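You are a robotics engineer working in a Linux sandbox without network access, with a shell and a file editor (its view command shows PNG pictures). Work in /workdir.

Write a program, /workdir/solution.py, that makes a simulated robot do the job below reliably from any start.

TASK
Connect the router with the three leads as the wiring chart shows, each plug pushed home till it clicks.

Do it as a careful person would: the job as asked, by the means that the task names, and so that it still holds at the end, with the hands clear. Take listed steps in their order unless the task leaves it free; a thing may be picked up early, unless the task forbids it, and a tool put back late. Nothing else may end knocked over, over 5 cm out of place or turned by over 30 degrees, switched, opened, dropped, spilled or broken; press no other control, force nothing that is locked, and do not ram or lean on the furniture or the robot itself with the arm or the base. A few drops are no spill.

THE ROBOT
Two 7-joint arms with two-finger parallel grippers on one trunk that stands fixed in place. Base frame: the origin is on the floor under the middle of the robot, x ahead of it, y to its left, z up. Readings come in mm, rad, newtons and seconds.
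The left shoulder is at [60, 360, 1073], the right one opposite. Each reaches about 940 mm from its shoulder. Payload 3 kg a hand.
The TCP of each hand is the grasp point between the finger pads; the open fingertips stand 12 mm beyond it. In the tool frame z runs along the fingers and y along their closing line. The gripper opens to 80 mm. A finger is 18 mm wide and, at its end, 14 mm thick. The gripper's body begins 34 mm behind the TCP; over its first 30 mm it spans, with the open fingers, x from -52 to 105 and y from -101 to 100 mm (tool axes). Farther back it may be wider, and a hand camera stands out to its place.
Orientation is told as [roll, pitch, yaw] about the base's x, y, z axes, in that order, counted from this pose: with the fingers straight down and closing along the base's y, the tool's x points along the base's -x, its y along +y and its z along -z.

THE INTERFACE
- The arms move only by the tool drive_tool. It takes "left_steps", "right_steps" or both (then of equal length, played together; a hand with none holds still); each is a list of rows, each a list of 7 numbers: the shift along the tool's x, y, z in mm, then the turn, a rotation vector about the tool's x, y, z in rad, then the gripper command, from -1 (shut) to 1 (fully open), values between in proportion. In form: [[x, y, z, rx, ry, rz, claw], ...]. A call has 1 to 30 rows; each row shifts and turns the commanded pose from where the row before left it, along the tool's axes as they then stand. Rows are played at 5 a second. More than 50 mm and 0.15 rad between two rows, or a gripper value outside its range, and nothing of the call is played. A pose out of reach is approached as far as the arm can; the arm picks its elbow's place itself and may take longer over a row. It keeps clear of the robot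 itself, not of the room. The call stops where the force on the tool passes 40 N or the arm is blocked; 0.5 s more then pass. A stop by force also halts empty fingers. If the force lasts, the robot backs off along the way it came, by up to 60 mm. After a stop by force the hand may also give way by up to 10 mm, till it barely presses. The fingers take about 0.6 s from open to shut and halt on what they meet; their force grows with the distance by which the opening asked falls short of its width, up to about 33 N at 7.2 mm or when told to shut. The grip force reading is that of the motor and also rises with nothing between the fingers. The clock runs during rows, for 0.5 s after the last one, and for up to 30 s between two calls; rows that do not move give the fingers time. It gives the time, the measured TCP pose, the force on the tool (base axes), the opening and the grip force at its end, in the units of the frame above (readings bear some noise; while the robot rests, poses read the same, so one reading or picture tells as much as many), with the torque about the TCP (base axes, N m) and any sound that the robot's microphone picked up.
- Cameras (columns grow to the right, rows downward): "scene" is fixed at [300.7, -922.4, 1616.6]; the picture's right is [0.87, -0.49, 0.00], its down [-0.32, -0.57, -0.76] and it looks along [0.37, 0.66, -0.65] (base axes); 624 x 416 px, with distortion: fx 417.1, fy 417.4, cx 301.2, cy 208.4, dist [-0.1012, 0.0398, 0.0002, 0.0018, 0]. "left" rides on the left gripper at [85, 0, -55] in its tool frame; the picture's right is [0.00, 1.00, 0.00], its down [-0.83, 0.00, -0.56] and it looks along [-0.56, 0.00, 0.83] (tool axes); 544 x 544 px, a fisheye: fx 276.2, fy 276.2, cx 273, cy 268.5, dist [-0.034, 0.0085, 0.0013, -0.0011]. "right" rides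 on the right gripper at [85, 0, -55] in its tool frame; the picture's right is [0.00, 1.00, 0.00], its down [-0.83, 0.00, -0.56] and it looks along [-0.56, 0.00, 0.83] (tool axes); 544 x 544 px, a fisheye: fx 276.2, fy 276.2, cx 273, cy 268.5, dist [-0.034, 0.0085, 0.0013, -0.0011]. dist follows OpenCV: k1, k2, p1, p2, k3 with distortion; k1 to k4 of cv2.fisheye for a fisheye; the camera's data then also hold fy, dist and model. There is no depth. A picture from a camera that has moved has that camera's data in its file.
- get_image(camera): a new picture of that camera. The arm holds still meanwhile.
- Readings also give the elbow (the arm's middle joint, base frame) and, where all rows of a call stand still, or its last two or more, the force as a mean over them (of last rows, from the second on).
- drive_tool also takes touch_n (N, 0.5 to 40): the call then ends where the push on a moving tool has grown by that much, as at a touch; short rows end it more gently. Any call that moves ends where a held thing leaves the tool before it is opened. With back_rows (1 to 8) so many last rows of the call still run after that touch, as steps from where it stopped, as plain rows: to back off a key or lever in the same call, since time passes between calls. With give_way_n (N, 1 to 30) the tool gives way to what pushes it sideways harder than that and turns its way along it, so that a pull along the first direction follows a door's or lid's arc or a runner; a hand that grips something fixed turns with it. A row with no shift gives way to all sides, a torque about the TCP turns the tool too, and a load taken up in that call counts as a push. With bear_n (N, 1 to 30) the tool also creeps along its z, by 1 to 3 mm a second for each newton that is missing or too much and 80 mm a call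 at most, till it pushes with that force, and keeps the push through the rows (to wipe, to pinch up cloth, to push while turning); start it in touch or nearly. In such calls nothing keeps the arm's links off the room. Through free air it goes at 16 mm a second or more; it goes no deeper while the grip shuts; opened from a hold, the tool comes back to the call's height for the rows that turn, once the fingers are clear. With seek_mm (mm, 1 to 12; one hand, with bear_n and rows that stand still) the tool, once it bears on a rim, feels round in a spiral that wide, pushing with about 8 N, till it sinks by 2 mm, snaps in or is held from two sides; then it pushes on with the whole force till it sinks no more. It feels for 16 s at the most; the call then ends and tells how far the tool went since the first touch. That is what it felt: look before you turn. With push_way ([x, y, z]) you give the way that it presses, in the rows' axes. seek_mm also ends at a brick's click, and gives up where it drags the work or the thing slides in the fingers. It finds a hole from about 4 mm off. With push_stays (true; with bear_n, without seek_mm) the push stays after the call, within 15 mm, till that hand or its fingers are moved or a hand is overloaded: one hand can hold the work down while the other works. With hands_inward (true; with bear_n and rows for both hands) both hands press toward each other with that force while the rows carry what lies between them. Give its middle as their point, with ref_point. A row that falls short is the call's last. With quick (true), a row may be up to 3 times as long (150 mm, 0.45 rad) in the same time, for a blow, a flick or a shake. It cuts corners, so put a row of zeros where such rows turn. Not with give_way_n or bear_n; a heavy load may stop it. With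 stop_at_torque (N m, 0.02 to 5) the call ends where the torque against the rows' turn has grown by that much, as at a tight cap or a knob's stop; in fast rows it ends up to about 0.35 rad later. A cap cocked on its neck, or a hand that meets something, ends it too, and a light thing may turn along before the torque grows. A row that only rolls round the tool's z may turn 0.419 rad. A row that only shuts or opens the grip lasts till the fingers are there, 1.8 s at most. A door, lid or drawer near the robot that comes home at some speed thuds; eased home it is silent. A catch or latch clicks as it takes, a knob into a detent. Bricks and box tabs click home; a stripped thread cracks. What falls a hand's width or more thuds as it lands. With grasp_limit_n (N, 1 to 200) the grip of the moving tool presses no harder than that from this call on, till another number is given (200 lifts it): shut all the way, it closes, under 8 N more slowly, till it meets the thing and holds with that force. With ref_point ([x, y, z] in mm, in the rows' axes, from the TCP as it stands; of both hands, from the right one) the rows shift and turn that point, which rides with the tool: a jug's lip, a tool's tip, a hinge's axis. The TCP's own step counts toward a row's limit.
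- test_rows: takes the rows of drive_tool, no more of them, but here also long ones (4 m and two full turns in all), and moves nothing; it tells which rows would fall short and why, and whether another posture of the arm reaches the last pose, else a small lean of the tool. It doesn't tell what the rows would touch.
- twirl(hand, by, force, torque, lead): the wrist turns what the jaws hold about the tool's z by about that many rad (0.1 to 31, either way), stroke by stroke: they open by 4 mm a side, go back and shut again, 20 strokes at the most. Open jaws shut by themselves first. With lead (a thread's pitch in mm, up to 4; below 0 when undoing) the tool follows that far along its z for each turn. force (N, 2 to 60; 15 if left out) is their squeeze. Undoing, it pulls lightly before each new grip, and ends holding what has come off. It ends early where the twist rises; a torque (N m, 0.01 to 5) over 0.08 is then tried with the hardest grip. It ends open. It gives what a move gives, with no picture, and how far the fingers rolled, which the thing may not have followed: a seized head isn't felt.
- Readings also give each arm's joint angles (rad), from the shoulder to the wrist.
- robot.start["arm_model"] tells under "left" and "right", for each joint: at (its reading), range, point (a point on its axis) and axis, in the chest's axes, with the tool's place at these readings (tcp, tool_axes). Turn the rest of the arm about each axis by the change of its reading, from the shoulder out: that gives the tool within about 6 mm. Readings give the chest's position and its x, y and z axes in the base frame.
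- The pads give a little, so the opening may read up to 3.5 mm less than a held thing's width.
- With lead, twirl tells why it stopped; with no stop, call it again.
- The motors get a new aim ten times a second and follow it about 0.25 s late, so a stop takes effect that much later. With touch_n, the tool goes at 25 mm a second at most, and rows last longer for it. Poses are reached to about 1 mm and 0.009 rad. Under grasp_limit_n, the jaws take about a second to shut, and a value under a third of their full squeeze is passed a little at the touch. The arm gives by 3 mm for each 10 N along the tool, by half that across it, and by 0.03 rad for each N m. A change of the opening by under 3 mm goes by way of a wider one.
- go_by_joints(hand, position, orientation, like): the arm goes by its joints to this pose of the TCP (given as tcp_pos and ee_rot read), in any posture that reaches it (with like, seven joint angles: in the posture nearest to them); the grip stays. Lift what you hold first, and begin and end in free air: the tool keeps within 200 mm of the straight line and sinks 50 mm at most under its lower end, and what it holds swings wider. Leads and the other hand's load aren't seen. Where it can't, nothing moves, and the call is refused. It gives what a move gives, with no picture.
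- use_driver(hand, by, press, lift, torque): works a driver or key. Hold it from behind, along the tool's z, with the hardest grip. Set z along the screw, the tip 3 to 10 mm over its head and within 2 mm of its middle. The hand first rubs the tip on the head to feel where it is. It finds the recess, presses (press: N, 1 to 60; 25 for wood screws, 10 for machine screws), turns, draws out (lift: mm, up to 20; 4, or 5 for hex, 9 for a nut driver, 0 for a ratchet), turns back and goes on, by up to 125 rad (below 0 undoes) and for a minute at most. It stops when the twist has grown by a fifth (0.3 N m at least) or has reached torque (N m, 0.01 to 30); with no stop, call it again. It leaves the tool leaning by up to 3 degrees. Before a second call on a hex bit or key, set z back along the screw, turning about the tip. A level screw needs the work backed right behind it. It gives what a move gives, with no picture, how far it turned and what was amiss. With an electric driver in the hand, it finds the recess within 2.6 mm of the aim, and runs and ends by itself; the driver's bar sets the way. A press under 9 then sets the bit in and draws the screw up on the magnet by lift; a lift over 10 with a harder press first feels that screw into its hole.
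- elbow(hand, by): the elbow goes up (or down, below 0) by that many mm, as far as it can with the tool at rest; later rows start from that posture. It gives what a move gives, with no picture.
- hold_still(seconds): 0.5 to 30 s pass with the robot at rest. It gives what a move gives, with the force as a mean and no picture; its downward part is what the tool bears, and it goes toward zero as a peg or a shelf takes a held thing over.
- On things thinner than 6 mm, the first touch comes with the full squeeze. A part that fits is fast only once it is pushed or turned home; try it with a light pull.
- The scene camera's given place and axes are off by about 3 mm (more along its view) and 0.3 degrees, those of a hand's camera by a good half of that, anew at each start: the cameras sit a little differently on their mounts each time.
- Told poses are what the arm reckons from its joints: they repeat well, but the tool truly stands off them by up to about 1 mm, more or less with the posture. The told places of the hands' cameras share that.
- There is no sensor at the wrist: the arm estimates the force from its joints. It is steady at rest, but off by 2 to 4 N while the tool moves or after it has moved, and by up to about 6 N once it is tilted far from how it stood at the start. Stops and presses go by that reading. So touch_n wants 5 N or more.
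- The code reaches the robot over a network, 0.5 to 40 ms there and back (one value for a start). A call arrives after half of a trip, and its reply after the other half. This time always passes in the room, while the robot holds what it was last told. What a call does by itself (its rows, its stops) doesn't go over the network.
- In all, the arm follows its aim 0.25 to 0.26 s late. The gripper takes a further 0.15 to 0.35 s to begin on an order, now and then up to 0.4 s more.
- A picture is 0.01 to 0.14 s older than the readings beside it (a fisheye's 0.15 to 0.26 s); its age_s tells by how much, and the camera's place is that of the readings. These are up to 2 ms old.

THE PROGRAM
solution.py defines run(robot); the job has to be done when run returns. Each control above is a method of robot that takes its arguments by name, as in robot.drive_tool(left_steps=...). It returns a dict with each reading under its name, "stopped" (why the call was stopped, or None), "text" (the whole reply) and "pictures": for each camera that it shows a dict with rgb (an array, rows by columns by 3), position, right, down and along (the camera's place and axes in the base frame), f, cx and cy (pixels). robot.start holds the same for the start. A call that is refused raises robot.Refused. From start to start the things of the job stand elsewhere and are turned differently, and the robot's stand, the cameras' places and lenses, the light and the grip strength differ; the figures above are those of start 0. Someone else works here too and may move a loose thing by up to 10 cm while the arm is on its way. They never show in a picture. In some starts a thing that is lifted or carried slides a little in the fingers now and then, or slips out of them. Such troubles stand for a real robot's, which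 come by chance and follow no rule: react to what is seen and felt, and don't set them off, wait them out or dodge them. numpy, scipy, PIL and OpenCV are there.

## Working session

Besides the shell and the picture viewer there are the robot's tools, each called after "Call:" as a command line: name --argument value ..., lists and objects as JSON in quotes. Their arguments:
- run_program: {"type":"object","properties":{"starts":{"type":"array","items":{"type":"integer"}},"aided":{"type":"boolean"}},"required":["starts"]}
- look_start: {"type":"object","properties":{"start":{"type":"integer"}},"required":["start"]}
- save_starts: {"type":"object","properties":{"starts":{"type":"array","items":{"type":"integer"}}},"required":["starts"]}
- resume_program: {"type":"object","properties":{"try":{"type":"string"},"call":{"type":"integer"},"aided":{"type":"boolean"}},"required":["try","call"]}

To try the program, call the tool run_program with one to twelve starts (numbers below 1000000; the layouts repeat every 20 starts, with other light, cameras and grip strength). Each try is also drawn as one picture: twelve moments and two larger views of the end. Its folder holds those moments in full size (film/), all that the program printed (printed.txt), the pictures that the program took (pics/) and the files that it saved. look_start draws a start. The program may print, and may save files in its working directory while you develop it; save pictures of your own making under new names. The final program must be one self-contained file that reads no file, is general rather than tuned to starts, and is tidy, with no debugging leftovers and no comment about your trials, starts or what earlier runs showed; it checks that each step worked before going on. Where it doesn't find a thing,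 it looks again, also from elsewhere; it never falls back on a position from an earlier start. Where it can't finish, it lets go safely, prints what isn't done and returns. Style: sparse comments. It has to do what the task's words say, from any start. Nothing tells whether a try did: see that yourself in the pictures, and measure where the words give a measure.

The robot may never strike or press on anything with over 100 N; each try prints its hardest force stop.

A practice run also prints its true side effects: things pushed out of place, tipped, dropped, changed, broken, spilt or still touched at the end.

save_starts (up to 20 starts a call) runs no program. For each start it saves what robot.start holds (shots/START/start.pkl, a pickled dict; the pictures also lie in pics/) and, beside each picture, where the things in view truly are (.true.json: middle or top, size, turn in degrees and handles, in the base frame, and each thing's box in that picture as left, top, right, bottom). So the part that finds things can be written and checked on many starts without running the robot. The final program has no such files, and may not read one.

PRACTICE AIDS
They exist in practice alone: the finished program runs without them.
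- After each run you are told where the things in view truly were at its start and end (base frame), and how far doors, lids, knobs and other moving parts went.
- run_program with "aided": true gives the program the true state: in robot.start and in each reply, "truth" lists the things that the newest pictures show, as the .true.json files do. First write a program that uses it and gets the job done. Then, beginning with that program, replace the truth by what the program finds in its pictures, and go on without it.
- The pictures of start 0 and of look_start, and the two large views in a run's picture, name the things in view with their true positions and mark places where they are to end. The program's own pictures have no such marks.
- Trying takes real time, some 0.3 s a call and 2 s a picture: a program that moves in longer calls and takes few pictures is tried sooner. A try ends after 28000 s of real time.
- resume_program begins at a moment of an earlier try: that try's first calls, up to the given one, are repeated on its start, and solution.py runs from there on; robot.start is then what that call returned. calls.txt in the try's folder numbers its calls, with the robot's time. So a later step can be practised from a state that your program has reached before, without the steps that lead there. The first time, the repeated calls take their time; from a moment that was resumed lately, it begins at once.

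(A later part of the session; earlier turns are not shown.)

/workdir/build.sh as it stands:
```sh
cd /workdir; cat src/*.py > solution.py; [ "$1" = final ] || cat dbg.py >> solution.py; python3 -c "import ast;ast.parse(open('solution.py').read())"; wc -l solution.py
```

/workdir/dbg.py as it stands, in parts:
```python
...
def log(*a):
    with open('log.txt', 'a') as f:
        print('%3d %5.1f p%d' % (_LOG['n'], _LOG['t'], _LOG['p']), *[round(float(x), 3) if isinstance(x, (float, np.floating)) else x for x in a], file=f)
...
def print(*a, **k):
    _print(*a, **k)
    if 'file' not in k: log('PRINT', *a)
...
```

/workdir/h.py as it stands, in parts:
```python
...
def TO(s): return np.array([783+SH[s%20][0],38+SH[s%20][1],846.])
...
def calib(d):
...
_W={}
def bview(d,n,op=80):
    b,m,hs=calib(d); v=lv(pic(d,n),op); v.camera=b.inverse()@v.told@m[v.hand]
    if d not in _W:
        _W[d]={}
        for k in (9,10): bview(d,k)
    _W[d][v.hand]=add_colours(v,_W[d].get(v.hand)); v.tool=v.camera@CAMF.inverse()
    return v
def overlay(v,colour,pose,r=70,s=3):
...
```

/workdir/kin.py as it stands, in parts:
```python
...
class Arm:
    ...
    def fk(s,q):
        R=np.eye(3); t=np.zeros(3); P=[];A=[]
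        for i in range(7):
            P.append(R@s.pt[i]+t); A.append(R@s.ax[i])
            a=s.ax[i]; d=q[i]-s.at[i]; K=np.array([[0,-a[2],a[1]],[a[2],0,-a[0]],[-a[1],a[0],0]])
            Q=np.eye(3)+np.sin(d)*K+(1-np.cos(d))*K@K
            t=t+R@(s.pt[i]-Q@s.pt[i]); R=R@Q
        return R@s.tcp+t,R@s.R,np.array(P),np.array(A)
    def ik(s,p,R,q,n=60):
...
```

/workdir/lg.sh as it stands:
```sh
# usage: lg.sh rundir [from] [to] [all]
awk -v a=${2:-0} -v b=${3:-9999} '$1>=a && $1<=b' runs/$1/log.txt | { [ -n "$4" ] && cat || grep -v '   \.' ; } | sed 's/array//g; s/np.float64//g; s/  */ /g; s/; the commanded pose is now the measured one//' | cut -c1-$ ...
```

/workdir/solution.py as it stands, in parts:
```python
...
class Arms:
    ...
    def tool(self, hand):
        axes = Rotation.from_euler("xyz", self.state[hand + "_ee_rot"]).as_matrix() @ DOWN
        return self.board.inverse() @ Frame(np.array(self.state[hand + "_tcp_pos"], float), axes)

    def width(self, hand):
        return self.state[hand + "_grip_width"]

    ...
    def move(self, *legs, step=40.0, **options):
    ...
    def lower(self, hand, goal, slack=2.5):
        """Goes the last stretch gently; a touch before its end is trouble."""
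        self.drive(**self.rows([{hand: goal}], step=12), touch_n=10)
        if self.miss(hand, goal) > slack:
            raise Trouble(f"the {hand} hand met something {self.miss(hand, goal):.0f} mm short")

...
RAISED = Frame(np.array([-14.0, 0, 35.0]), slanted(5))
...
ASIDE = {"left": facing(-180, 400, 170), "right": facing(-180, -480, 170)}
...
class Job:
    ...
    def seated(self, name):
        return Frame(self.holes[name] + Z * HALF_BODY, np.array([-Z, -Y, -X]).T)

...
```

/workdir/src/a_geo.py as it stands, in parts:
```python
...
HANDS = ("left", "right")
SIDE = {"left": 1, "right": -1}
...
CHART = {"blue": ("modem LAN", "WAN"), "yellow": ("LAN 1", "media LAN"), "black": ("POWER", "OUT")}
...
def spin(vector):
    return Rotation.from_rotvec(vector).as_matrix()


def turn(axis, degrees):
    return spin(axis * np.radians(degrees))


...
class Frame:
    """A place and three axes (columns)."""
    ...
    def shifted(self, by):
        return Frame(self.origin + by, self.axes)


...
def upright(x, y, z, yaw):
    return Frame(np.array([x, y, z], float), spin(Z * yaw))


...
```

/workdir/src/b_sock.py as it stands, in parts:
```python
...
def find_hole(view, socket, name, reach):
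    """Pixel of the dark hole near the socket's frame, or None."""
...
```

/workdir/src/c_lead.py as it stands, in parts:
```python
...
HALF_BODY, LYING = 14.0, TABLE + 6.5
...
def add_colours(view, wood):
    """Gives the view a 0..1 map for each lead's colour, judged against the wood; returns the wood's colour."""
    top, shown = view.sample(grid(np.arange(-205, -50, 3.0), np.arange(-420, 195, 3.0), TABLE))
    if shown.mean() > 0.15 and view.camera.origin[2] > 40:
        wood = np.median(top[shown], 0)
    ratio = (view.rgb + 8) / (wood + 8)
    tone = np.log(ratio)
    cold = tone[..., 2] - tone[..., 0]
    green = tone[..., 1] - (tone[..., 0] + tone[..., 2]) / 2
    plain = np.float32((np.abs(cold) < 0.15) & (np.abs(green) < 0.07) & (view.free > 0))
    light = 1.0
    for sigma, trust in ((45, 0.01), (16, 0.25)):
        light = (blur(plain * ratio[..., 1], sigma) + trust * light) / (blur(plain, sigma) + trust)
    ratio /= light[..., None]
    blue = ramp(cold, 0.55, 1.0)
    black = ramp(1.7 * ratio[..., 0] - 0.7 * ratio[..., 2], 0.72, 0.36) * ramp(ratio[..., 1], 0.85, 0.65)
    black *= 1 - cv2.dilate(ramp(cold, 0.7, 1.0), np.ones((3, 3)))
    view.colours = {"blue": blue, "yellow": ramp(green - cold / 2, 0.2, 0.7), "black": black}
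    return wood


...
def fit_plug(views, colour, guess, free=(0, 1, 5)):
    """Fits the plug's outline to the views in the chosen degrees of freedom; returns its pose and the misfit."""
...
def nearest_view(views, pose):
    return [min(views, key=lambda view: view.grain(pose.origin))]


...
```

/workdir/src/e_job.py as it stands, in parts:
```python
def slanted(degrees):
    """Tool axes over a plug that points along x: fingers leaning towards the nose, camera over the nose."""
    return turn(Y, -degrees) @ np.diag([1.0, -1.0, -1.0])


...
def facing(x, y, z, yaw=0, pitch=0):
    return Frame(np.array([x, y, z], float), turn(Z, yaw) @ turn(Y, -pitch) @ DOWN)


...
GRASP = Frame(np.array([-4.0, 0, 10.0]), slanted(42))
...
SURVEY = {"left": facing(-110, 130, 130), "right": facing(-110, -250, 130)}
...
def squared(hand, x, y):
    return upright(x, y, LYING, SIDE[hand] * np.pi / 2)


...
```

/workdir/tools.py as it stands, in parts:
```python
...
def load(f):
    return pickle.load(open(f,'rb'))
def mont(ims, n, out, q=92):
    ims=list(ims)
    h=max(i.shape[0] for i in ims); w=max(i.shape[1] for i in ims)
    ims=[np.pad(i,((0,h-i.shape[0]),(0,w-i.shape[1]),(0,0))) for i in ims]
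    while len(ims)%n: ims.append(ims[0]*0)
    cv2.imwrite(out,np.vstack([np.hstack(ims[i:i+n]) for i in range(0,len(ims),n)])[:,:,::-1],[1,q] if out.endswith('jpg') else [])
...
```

```bash
cd /workdir && sed -i 's/black \*= 1 - cv2.dilate(ramp(cold, 0.7, 1.0), np.ones((3, 3)))/black *= (0.65 + 0.35 * ramp(cold, 0, 0.2)) * (1 - cv2.dilate(ramp(cold, 0.7, 1.0), np.ones((3, 3))))/' src/c_lead.py; grep -h -o 'HEARD .*' runs/0{09,10}*/log.txt | sort | uniq -c; grep -h -o 'STOP .\{0,80\}' runs/0*/log.txt | sort | uniq -c; sed -n '88,104p' runs/010_start22/calls.txt | cut -c1-150; sh lg.sh 010_start22 93 99 a; sh lg.sh 010_start25 140 158 a | grep -v truth | tail -14; grep -h '\.test' runs/*/log.txt | head -5; python3 - <<'E'
import pickle
s=pickle.load(open('/workdir/shots/17/start.pkl','rb'))
for h in('left','right'): print(h,s['arm_model'][h]['range'])
E
```

```text
     62 HEARD snap
      1 STOP stopped in row 1 (left hand): the held thing left the tool; the commanded pose i
      1 STOP stopped in row 11 (left hand): the held thing left the tool; the commanded pose 
     31 STOP stopped in row 3 (left hand): it sank and bears again, or is held from two sides
     31 STOP stopped in row 3 (right hand): it sank and bears again, or is held from two side
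      1 STOP stopped in row 4 (left hand): the force on the tool changed by as much as was as
88 107.5 s get_image
89 111.6 s drive_tool
90 113.3 s drive_tool
91 114.3 s hold_still
92 114.3 s get_image
93 115.3 s drive_tool
94 119.9 s drive_tool
95 121.2 s drive_tool
96 122.2 s drive_tool
97 124.1 s drive_tool
98 126.8 s drive_tool
99 127.8 s drive_tool
100 128.9 s hold_still
101 128.9 s get_image
102 129.7 s drive_tool
103 134.1 s drive_tool
104 135.4 s drive_tool
 93 115.3 p26 .drive l [773.9, 37.7, 881.9] w14.6 F[0.6, -0.5, 0.0] 
 94 119.9 p26 .drive {'bear_n': 20, 'seek_mm': 6} l [773.0, 39.0, 864.6] w14.6 F[-1.0, 0.0, 4.0] STOP stopped in row 3 (left hand): it sank and bears again, or is held from two sides HEARD snap
 94 119.9 p26 insert left LAN 1 [-0.2 1.7 0.8] snap
 95 121.2 p26 .drive l [773.7, 38.3, 863.4] w25.5 F[0.3, -0.4, 1.7] 
 96 122.2 p26 .drive l [728.0, 39.7, 901.7] w25.5 F[1.6, -0.4, 0.0] 
 97 124.1 p26 .drive l [602.2, 235.8, 1016.9] w25.5 F[1.8, -1.2, -1.1] 
 98 126.8 p26 .drive r [701.5, -142.5, 906.6] w14.6 F[2.2, 0.4, -2.3] 
 99 127.8 p26 .drive r [773.6, -144.2, 892.9] w14.6 F[1.4, 2.1, -2.0] 
147 184.6 p38 .drive {'bear_n': 20, 'seek_mm': 6} l [774.0, 269.5, 866.2] w14.4 F[2.6, 1.1, -2.6] STOP stopped in row 3 (left hand): it sank and bears again, or is held from two sides HEARD snap
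147 184.6 p38 insert left modem LAN [-0.8 -0.4 0.3] snap
148 185.9 p38 .drive l [774.6, 269.7, 865.3] w26.4 F[2.5, 0.8, -2.6] 
149 187.0 p38 .drive l [728.6, 270.0, 904.3] w26.4 F[2.0, -0.9, -1.6] 
150 189.3 p38 .drive l [605.1, 566.6, 1017.7] w26.4 F[2.3, 0.2, -1.0] 
151 191.8 p38 .drive r [703.8, 186.9, 908.6] w13.9 F[0.7, 0.7, 1.0] 
152 193.6 p38 .drive r [773.8, 186.3, 893.8] w13.9 F[1.2, 1.4, 0.8] 
153 194.6 p38 .hold_ {'seconds': 0.5} 
154 194.6 p39 hold right 13.9 [ 2.8 -0.2 -17. ] [-0. -0.3 -0. ] 0.025
155 196.2 p39 .drive r [773.8, 186.1, 883.6] w13.9 F[0.8, 1.0, 1.6] 
156 201.7 p39 .drive {'bear_n': 20, 'seek_mm': 6} r [769.1, 185.8, 868.6] w13.9 F[-1.3, -0.3, 2.6] STOP stopped in row 3 (right hand): it sank and bears again, or is held from two sides HEARD snap
156 201.7 p39 insert right WAN [-4.7 -0.8 2.6] snap
157 203.0 p39 .drive r [770.2, 186.2, 868.7] w25.9 F[0.6, 0.7, 1.4] 
158 204.1 p39 .drive r [720.7, 186.1, 902.4] w25.9 F[1.1, 0.6, 0.4] 
left [[-2.86234, 2.86234], [-1.72788, 1.72788], [-2.86234, 2.86234], [0.10472, 3.03687], [-2.86234, 2.86234], [-0.57596, 3.12414], [-3.64774, 2.07694]]
right [[-2.86234, 2.86234], [-1.72788, 1.72788], [-2.86234, 2.86234], [0.10472, 3.03687], [-2.86234, 2.86234], [-0.57596, 3.12414], [-3.64774, 2.07694]]
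```

```bash
cd /workdir && cat > t17.py <<'E'
from h import *
import kin
st=pickle.load(open('shots/17/start.pkl','rb'))
A={h:kin.Arm(st,h) for h in HANDS}
def track(h,poses,o):
    a=A[h]; q=a.at.copy(); p,R,_,_=a.fk(q); cur=Frame(p,R); out=[]
    for g in poses:
        g=Frame(g.origin+o,g.axes); rv=Rotation.from_matrix(cur.axes.T@g.axes).as_rotvec()
        for t in np.linspace(0,1,12)[1:]:
            q2=a.ik(cur.origin+(g.origin-cur.origin)*t,cur.axes@spin(rv*t),q)
            if q2 is None: return out+['FAIL %.1f'%t]
            q=q2
        cur=g; out.append(np.round(q,1))
    return out
if __name__=='__main__':
  for s in (0,17,7):
    o=TO(s)
    for h in HANDS:
        print(s,h,[ (y,'F' if isinstance(track(h,[SURVEY[h],facing(-150,SIDE[h]*170-50,-27,y/2),facing(-150,SIDE[h]*170-50,-27,y)],o)[-1],str) else 'ok') for y in range(-180,181,30)])
  o=TO(17)
  REV=upright(0,0,0,np.pi)@Frame(np.array([-8,0,12.]),slanted(42))
  hp=Frame(np.array([-165,-100,110.]),turn(Z,-90)@turn(Y,48))
  print(track('right',[SURVEY['right'],squared('right',-170,-235)@REV,hp@REV],o))
  TAK=Frame(np.zeros(3),turn(X,180))@Frame(np.array([-8,0,12.]),slanted(42))
  seat=Frame(np.array([0,132,14.]),np.array([-Z,-Y,-X]).T)
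  print((hp@TAK).axes,(hp@REV).axes)
  print(track('left',[SURVEY['left'],seat@GRASP,hp@TAK@upright(0,0,-80,0),hp@TAK,(seat@GRASP).shifted([-70,-84,42]),(seat@GRASP).shifted([0,-84,0])],o))
E
python3 t17.py
```

```text
0 left [(-180, 'ok'), (-150, 'ok'), (-120, 'ok'), (-90, 'ok'), (-60, 'ok'), (-30, 'ok'), (0, 'ok'), (30, 'ok'), (60, 'ok'), (90, 'ok'), (120, 'ok'), (150, 'F'), (180, 'F')]
0 right [(-180, 'F'), (-150, 'F'), (-120, 'ok'), (-90, 'ok'), (-60, 'ok'), (-30, 'ok'), (0, 'ok'), (30, 'ok'), (60, 'ok'), (90, 'ok'), (120, 'ok'), (150, 'ok'), (180, 'ok')]
17 left [(-180, 'ok'), (-150, 'ok'), (-120, 'ok'), (-90, 'ok'), (-60, 'ok'), (-30, 'ok'), (0, 'ok'), (30, 'ok'), (60, 'ok'), (90, 'ok'), (120, 'ok'), (150, 'F'), (180, 'F')]
17 right [(-180, 'F'), (-150, 'F'), (-120, 'F'), (-90, 'ok'), (-60, 'ok'), (-30, 'ok'), (0, 'ok'), (30, 'ok'), (60, 'ok'), (90, 'ok'), (120, 'ok'), (150, 'ok'), (180, 'ok')]
7 left [(-180, 'ok'), (-150, 'ok'), (-120, 'ok'), (-90, 'ok'), (-60, 'ok'), (-30, 'ok'), (0, 'ok'), (30, 'ok'), (60, 'ok'), (90, 'ok'), (120, 'ok'), (150, 'F'), (180, 'F')]
7 right [(-180, 'F'), (-150, 'F'), (-120, 'ok'), (-90, 'ok'), (-60, 'ok'), (-30, 'ok'), (0, 'ok'), (30, 'ok'), (60, 'ok'), (90, 'ok'), (120, 'ok'), (150, 'ok'), (180, 'ok')]
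[array([ 0.3,  0.5,  0.1,  1.6, -0.1,  1. ,  0.5]), array([0.1, 0.6, 0.3, 2. , 1.1, 0.5, 1. ]), array([-0.2,  0.8,  0.7,  1.8,  1.6,  1. ,  0.6])]
[[-0.  1.  0.]
 [ 0.  0. -1.]
 [-1. -0. -0.]] [[ 0.  1. -0.]
 [-0.  0.  1.]
 [ 1. -0.  0.]]
[array([ 0. ,  0.3,  0. ,  1.9, -0. ,  0.9,  0.1]), array([ 0.2,  0.7, -0.2,  2. , -0.1, -0.4,  0.2]), 'FAIL 0.2']
```

```bash
cd /workdir && cat > t18.py <<'E'
import re,os,numpy as np
for d in sorted(os.listdir('runs')):
    if d[:3] not in('009','010'): continue
    L=[re.sub(r'array|np.float64','',l) for l in open(f'runs/{d}/log.txt') if '   .' not in l]
    last=None;pend=None
    for l in L:
        if ' leads ' in l:
            ld={c:[np.array(eval(a)),np.array(eval(b))] for c,a,b in re.findall(r"\('(\w+)', np\.\w+, \[\((\[.*?\])\), \((\[.*?\])\)\]",l)}
            if pend and pend[0] in ld:
                for h,e,w in pend[1]:
                    k=h=='right'; p0=last[pend[0]][k]; p1=ld[pend[0]][k]
                    if abs(p1[0]-p0[0])>2: print(d[4:],pend[0],h,'from',p0[0],'inboard %.0f'%abs(e[1]-p0[1]),'way',w,'moved %.0f'%(p0[0]-p1[0]),'ahead of edge %.1f'%(e[0]-w-p1[0]),'both' if len(pend[1])>1 else '')
            pend=None; last=ld
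        elif ' cramped ' in l:
            s=re.findall(r"'(left|right)': \(\((\[.*?\])\), \(?([\d.]+)",l)
            if s: pend=(list(last)[0],[(h,eval(e),float(w)) for h,e,w in s])
E
python3 t18.py
```

```text
Traceback (most recent call last):
  File "/workdir/t18.py", line 16, in <module>
    if s: pend=(list(last)[0],[(h,eval(e),float(w)) for h,e,w in s])
                ~~~~~~~~~~^^^
IndexError: list index out of range
```

```bash
cd /workdir && sed -i "s/not in('009','010')/not in('010',)/" t18.py && python3 t18.py
```

```text
start21 blue right from -75.8 inboard 16 way 96.0 moved 105 ahead of edge 16.1 
start22 yellow right from -124.1 inboard 15 way 48.0 moved 52 ahead of edge 12.9 
start22 blue left from -64.6 inboard 15 way 105.0 moved 112 ahead of edge 16.8 both
start22 blue right from -85.1 inboard 14 way 87.0 moved 93 ahead of edge 17.1 both
start23 yellow left from -136.6 inboard 14 way 33.0 moved 37 ahead of edge 14.4 both
start23 yellow right from -127.8 inboard 14 way 42.0 moved 46 ahead of edge 14.5 both
start23 blue left from -66.0 inboard 14 way 105.0 moved 116 ahead of edge 20.7 both
start23 blue right from -76.8 inboard 14 way 93.0 moved 98 ahead of edge 16.1 both
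start24 yellow right from -83.2 inboard 17 way 87.0 moved 94 ahead of edge 11.3 
start25 yellow right from -107.4 inboard 15 way 63.0 moved 68 ahead of edge 14.0 
start25 blue left from -74.2 inboard 14 way 96.0 moved 102 ahead of edge 16.0 both
start25 blue right from -74.6 inboard 14 way 96.0 moved 102 ahead of edge 16.5 both
start26 yellow right from -111.3 inboard 16 way 60.0 moved 64 ahead of edge 12.3 
start26 blue left from -110.6 inboard 13 way 60.0 moved 64 ahead of edge 16.0 both
start26 blue right from -68.9 inboard 15 way 102.0 moved 110 ahead of edge 16.4 both
start29 yellow left from -111.5 inboard 15 way 60.0 moved 65 ahead of edge 14.0 
start29 blue left from -64.5 inboard 15 way 108.0 moved 115 ahead of edge 16.3 both
start29 blue right from -81.4 inboard 14 way 90.0 moved 96 ahead of edge 17.2 both
start30 yellow left from -108.6 inboard 14 way 63.0 moved 68 ahead of edge 15.5 both
start30 yellow right from -103.6 inboard 0 way 66.0 moved 68 ahead of edge 13.0 both
start30 blue left from -61.5 inboard 14 way 111.0 moved 118 ahead of edge 16.9 both
start30 blue right from -79.9 inboard 13 way 90.0 moved 97 ahead of edge 18.3 both
start32 yellow left from -112.2 inboard 15 way 60.0 moved 66 ahead of edge 15.2 
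start32 blue left from -65.9 inboard 14 way 105.0 moved 110 ahead of edge 15.1 both
start32 blue right from -65.0 inboard 14 way 105.0 moved 112 ahead of edge 17.4 both
```

```bash
cd /workdir && cat > mkexp.sh <<'E'
# usage: mkexp.sh rundir expfile   (practice only: experiment appended to the sources)
cd /workdir; python3 - "$1" "$2" <<'P'
import sys
from h import *
b,m,hs=calib(sys.argv[1])
cal=repr((b.origin.tolist(),b.axes.tolist(),{k:(x.origin.tolist(),x.axes.tolist()) for k,x in m.items()},{k:v.tolist() for k,v in hs.items()}))
bview(sys.argv[1],9); import h
wood=repr({k:v.tolist() for k,v in h._W[sys.argv[1]].items()})
pre=f'''
def resumed(robot):
    job=Job(robot); o,a,m,hs={cal}
    job.arms.board=Frame(np.array(o),np.array(a)); job.arms.mounts={{k:Frame(*map(np.array,x)) for k,x in m.items()}}
    job.holes={{k:np.array(v) for k,v in hs.items()}}; job.arms.wood={{k:np.float32(v) for k,v in {wood}.items()}}
    for hand in HANDS: job.arms.opening[hand]=0.0 if job.arms.width(hand)<18 else job.arms.width(hand)
    return job
def see(job,tag,colour):
    job.arms.robot.hold_still(seconds=0.8)
    t=job.arms.robot.get_image(camera='scene').get('truth'); t=t['things'] if isinstance(t,dict) else t
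    log('SEE',tag,' '.join(f"{{(np.array(x['centre'])-job.arms.board.origin).round().astype(int).tolist()}}y{{x['yaw']:.0f}}t{{x['tilt']}}" for x in t if x['name']==colour+' plug'))
'''
open('solution.py','w').write(src+pre+open(sys.argv[2]).read()+open('dbg.py').read())
P
E
cat > e1.py <<'E'
def run(robot):
    job=resumed(robot); arms=job.arms; c='yellow'
    see(job,'start',c)
    arms.grip('right',30.0); see(job,'dropped',c)
    arms.move({'right':arms.tool('right').shifted(Z*60)},{'right':ASIDE['right']})
    grip=job.seated('LAN 1')@GRASP
    arms.opening['left']=25.0
    arms.move({'left':grip@upright(0,0,-60,0)}); arms.lower('left',grip); arms.grip('left',0.0)
    arms.move({'left':grip.shifted(Z*28)},step=8); see(job,'out',c)
    arms.move({'left':grip.shifted([-70,0,42])})
    place=squared('left',-150,150)
    arms.move({'left':(place@RAISED).shifted([0,-120,40])}); see(job,'turned',c)
    arms.move({'left':place@RAISED},step=20); see(job,'dragged',c)
    arms.move({'left':(place@GRASP).shifted(Z*2)},step=20); see(job,'flat',c)
    for hgt in (100,200,260,320,380):
        arms.move({'left':(place@GRASP).shifted([0,-0.5*hgt,hgt])},step=20); see(job,hgt,c)
    for hgt in (260,150,70,2):
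        arms.move({'left':(place@GRASP).shifted([0,-0.5*hgt,hgt])},step=20); see(job,hgt,c)
    arms.grip('left',26.0); see(job,'let go',c)
E
sh mkexp.sh 010_start22 e1.py
```

```text
(no output)
```

Call:
resume_program --try "010_start22" --call 98 --aided true

```text
start 22: the program crashed; ended at 171 s after 35 calls; force stops 0; side effects: yellow lead a is still touched; picture: runs/011_start22/film.png
truly, at the start (base frame, mm): blue lead middle [708.0, -25.0, 803.0]; blue plug middle [719.0, 167.0, 806.0], turned -3.0 degrees; blue plug middle [698.0, -218.0, 806.0], turned 177.0 degrees; yellow lead middle [646.0, -1.0, 803.0]; yellow plug middle [633.0, 191.0, 806.0], turned 4.0 degrees; yellow plug middle [659.0, -193.0, 806.0], turned -176.0 degrees; black lead middle [605.0, -146.0, 803.0]; black plug middle [606.0, 45.0, 806.0], turned 0.0 degrees; black plug middle [604.0, -336.0, 806.0], turned 180.0 degrees; remote control middle [720.0, -400.0, 809.0], turned 160.0 degrees
truly, at the end (base frame, mm): blue lead middle [710.0, -23.0, 803.0]; blue plug middle [719.0, 169.0, 806.0], turned -4.0 degrees; blue plug middle [695.0, -214.0, 806.0], turned 170.0 degrees; yellow lead middle [621.0, -82.0, 1013.0]; yellow plug middle [632.0, 21.0, 1143.0], turned 0.0 degrees; yellow plug middle [624.0, -112.0, 826.0], turned 165.0 degrees; black lead middle [786.0, -153.0, 955.0]; black plug middle [783.0, -58.0, 860.0], turned 90.0 degrees; black plug middle [783.0, -235.0, 860.0], turned 90.0 degrees; remote control middle [720.0, -400.0, 809.0], turned 160.0 degrees; blue pot lid middle [680.0, -700.0, 831.0], turned 90.0 degrees; wiring chart middle [882.0, -570.0, 933.0], turned -90.0 degrees; blue-lidded travel pot middle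 [680.0, -700.0, 817.0], turned 90.0 degrees; yellow spray button middle [710.0, -790.0, 911.0], slid to -0.0 (shut 0.0, open 5.0); clear spray cover middle [710.0, -790.0, 907.0], turned 160.0 degrees; yellow spray top middle [710.0, -790.0, 853.0], turned 160.0 degrees
truly, parts that move: top sideboard drawer slides from 0 (shut) to 308 (open) mm: 0 at the start, 0 to 0 on the way, 0 at the end; left sideboard door turns from 0 (shut) to 108 (open) degrees: 0 at the start, 0 to 0 on the way, 0 at the end; yellow spray button slides from 0 (shut) to 5 (open) mm: -0 at the start, -0 to -0 on the way, -0 at the end
Traceback (most recent call last):
  File "solution.py", line 837, in run
    _run(_Spy(robot))
    ~~~~^^^^^^^^^^^^^
  File "solution.py", line 803, in run
    arms.move({'left':(place@GRASP).shifted([0,-0.5*hgt,hgt])},step=20); see(job,hgt,c)
    ~~~~~~~~~^^^^^^^^^^^^^^^^^^^^^^^^^^^^^^^^^^^^^^^^^^^^^^^^^^^^^^^^^^
  File "solution.py", line 454, in move
    raise Trouble(f"the {hand} hand fell short")
<run_path>.Trouble: the left hand fell short
```

```bash
cd /workdir; grep SEE runs/011_start22/log.txt; sh lg.sh 011_start22 0 99 a | grep -v 'truth\|hold_\|SEE' | cut -c1-200; python3 - <<'E'
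import glob,cv2
from tools import mont
fs=[f for f in sorted(glob.glob('/workdir/runs/011_start22/pics/*scene.png'))]
print(len(fs))
mont([cv2.resize(cv2.imread(f)[20:330,130:420,::-1],None,fx=1.25,fy=1.25) for f in fs[-10:]],5,'/workdir/v/a.jpg')
E
```

```text
  2 128.1 p1 SEE start [0, 1, 12]y90t0 [-71, -180, 53]y90t1
  5 130.8 p2 SEE dropped [0, 1, 12]y90t0 [-60, -297, -36]y75t77
 12 144.3 p3 SEE out [0, 0, 39]y89t1 [-60, -294, -36]y77t77
 16 151.2 p4 SEE turned [-151, 14, 22]y0t52 [-65, -314, -41]y-136t90
 19 154.7 p5 SEE dragged [-150, 135, -16]y0t52 [-126, -231, -41]y-168t90
 22 157.6 p6 SEE flat [-150, 152, -38]y0t89 [-127, -229, -41]y-167t90
 25 160.7 p7 SEE 100 [-150, 102, 59]y0t89 [-123, -249, -41]y-162t90
 28 164.5 p8 SEE 200 [-150, 53, 160]y0t89 [-122, -252, -38]y-161t77
 31 167.2 p9 SEE 260 [-150, 22, 220]y0t89 [-125, -243, -30]y-165t56
 34 169.9 p10 SEE 320 [-150, -8, 280]y0t89 [-140, -197, -23]y176t27
 3 129.5 p1 .drive r [701.6, -142.7, 906.6] w29.4 F[2.0, 0.6, -1.1] 
 6 134.5 p2 .drive r [600.8, -442.2, 1016.8] w29.4 F[1.8, 1.3, -1.7] 
 7 136.6 p2 .drive l [729.4, 38.9, 904.6] w25.5 F[-0.7, 1.0, 2.6] 
 8 139.5 p2 .drive {'touch_n': 10} l [771.9, 37.2, 864.7] w25.5 F[-0.6, 1.0, 2.0] 
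 9 140.8 p2 .drive l [772.6, 38.5, 864.7] w14.6 F[0.3, 0.4, 1.7] 
 10 142.9 p2 .drive l [772.0, 37.1, 892.0] w14.6 F[0.5, -1.3, -0.5] HEARD pop
 13 146.0 p3 .drive l [703.4, 37.0, 907.2] w14.6 F[1.4, 2.6, -0.1] 
 14 149.9 p3 .drive l [631.4, 52.4, 880.8] w14.6 F[3.0, 0.6, 1.0] 
 17 153.3 p4 .drive l [632.8, 173.7, 843.1] w14.6 F[3.1, -0.8, 0.8] 
 20 156.3 p5 .drive l [633.1, 183.4, 819.7] w14.6 F[3.0, 2.1, 0.5] 
 23 159.3 p6 .drive l [632.6, 133.1, 916.3] w14.6 F[2.1, 0.7, -2.0] 
 26 163.2 p7 .drive l [633.3, 84.2, 1017.0] w14.6 F[1.9, -1.4, -2.0] 
 29 165.9 p8 .drive l [632.7, 53.6, 1077.0] w14.6 F[2.0, -0.3, -2.0] 
 32 168.6 p9 .drive l [632.8, 23.2, 1137.8] w14.6 F[2.1, -1.0, -2.7] 
 35 171.1 p10 .drive l [632.2, 15.2, 1153.9] w14.6 F[2.8, -0.1, -0.4] 
10
```

View /workdir/v/a.jpg

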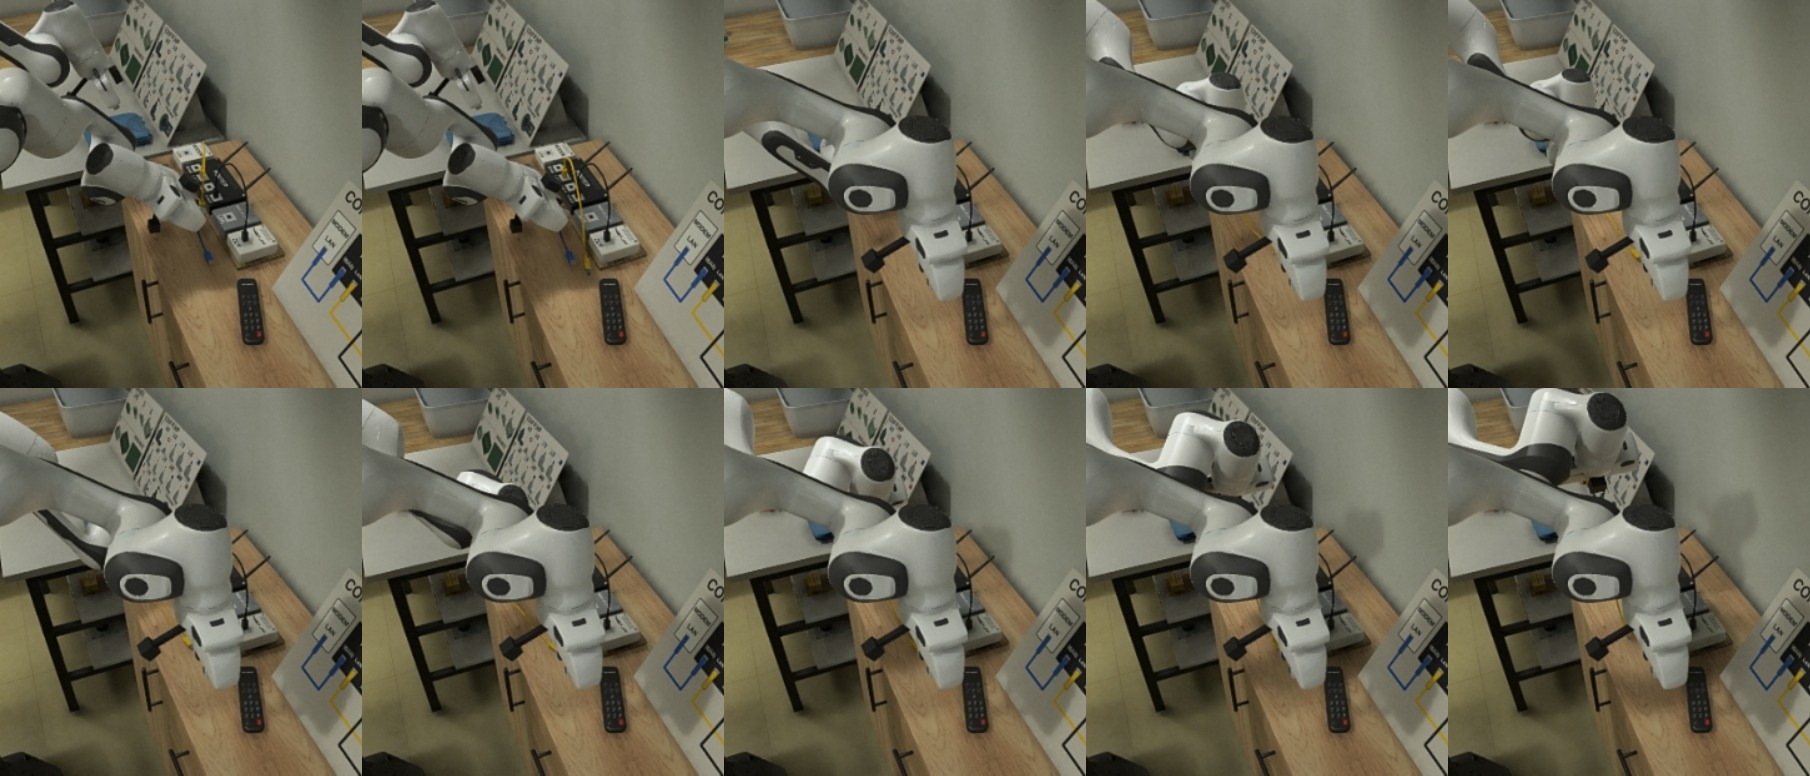

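```bash
cd /workdir && cat > t19.py <<'E'
from h import *
ims=[]
for d in ('010_start22','010_start23','010_start25','010_start26','010_start29','010_start30','010_start32'):
    n=len([f for f in glob.glob(f'runs/{d}/pics/*.png') if '000_' not in f]); b,m,hs=calib(d)
    for k in (9,n-1):
        vs=[bview(d,k),bview(d,k+1)]; out=[]
        for c,names in CHART.items():
            for name in names:
                seat=Frame(hs[name]+Z*HALF_BODY,np.array([-Z,-Y,-X]).T)
                v=nearest_view(vs,seat)[0]
                p,mis=fit_plug([v],c,seat,free=(0,))
                hole=any(find_hole(w,upright(*hs[name],0),name,3) is not None for w in vs)
                out.append('%s %.1f/%.2f%s'%(name[:5],p.origin[2]-seat.origin[2],mis,'H' if hole else ''))
                if k>9 and d[-2:] in('22','25','30'): ims+=overlay(v,c,seat,32,2.4)
        print(d[-2:],k,' | '.join(out))
mont(ims,12,'v/a.jpg')
E
python3 t19.py
```

```text
22 9 modem -20.0/0.48H | WAN -16.2/0.50H | LAN 1 0.0/1.00 | media -20.7/0.49H | POWER 15.6/1.00 | OUT -28.2/0.41H
22 40 modem -0.4/0.01 | WAN 0.9/0.03 | LAN 1 0.0/1.00 | media -0.7/0.19 | POWER 1.9/0.20 | OUT -0.5/0.13
23 9 modem -20.7/0.49H | WAN -20.3/0.48H | LAN 1 0.0/1.00 | media -19.0/0.49H | POWER 14.7/1.00 | OUT -33.0/0.39H
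23 50 modem -1.0/0.01 | WAN 0.1/0.04 | LAN 1 0.0/1.00 | media -0.2/0.14 | POWER 1.3/0.21 | OUT -0.7/0.05
25 9 modem -16.4/0.50H | WAN -14.8/0.50H | LAN 1 0.0/1.00 | media -18.7/0.50H | POWER 0.0/1.00 | OUT -27.9/0.42H
25 40 modem -0.6/0.00 | WAN 1.1/0.02 | LAN 1 0.0/1.00 | media -0.2/0.08 | POWER 1.6/1.00 | OUT -1.8/0.04
26 9 modem -19.7/0.49H | WAN 44.7/0.49H | LAN 1 0.0/1.00 | media -16.7/0.50H | POWER 15.8/1.00 | OUT -30.5/0.40H
26 40 modem -0.8/0.01 | WAN 0.2/0.00 | LAN 1 0.0/1.00 | media -4.3/0.20 | POWER 0.7/0.21 | OUT -0.5/0.14
29 9 modem -25.6/0.49H | WAN -4.2/0.56H | LAN 1 0.0/1.00 | media -17.1/0.49H | POWER 15.8/1.00 | OUT -32.4/0.39H
29 43 modem -1.0/0.03 | WAN -0.5/0.01 | LAN 1 0.0/1.00 | media -2.9/0.21 | POWER 1.7/0.20 | OUT -0.3/0.12
30 9 modem -20.8/0.49H | WAN -16.2/0.49H | LAN 1 0.0/1.00 | media -16.4/0.50H | POWER 13.9/1.00 | OUT -32.6/0.39H
30 41 modem -0.6/0.01 | WAN 0.5/0.01 | LAN 1 0.0/1.00 | media -1.0/0.16 | POWER 0.7/1.00 | OUT -1.0/0.07
32 9 modem -20.4/0.49H | WAN -18.6/0.49H | LAN 1 0.0/1.00 | media -16.6/0.49H | POWER 15.9/1.00 | OUT -34.3/0.34H
32 43 modem -0.8/0.01 | WAN 0.7/0.02 | LAN 1 0.0/1.00 | media -1.1/0.25 | POWER 1.5/1.00 | OUT -0.9/0.15
```

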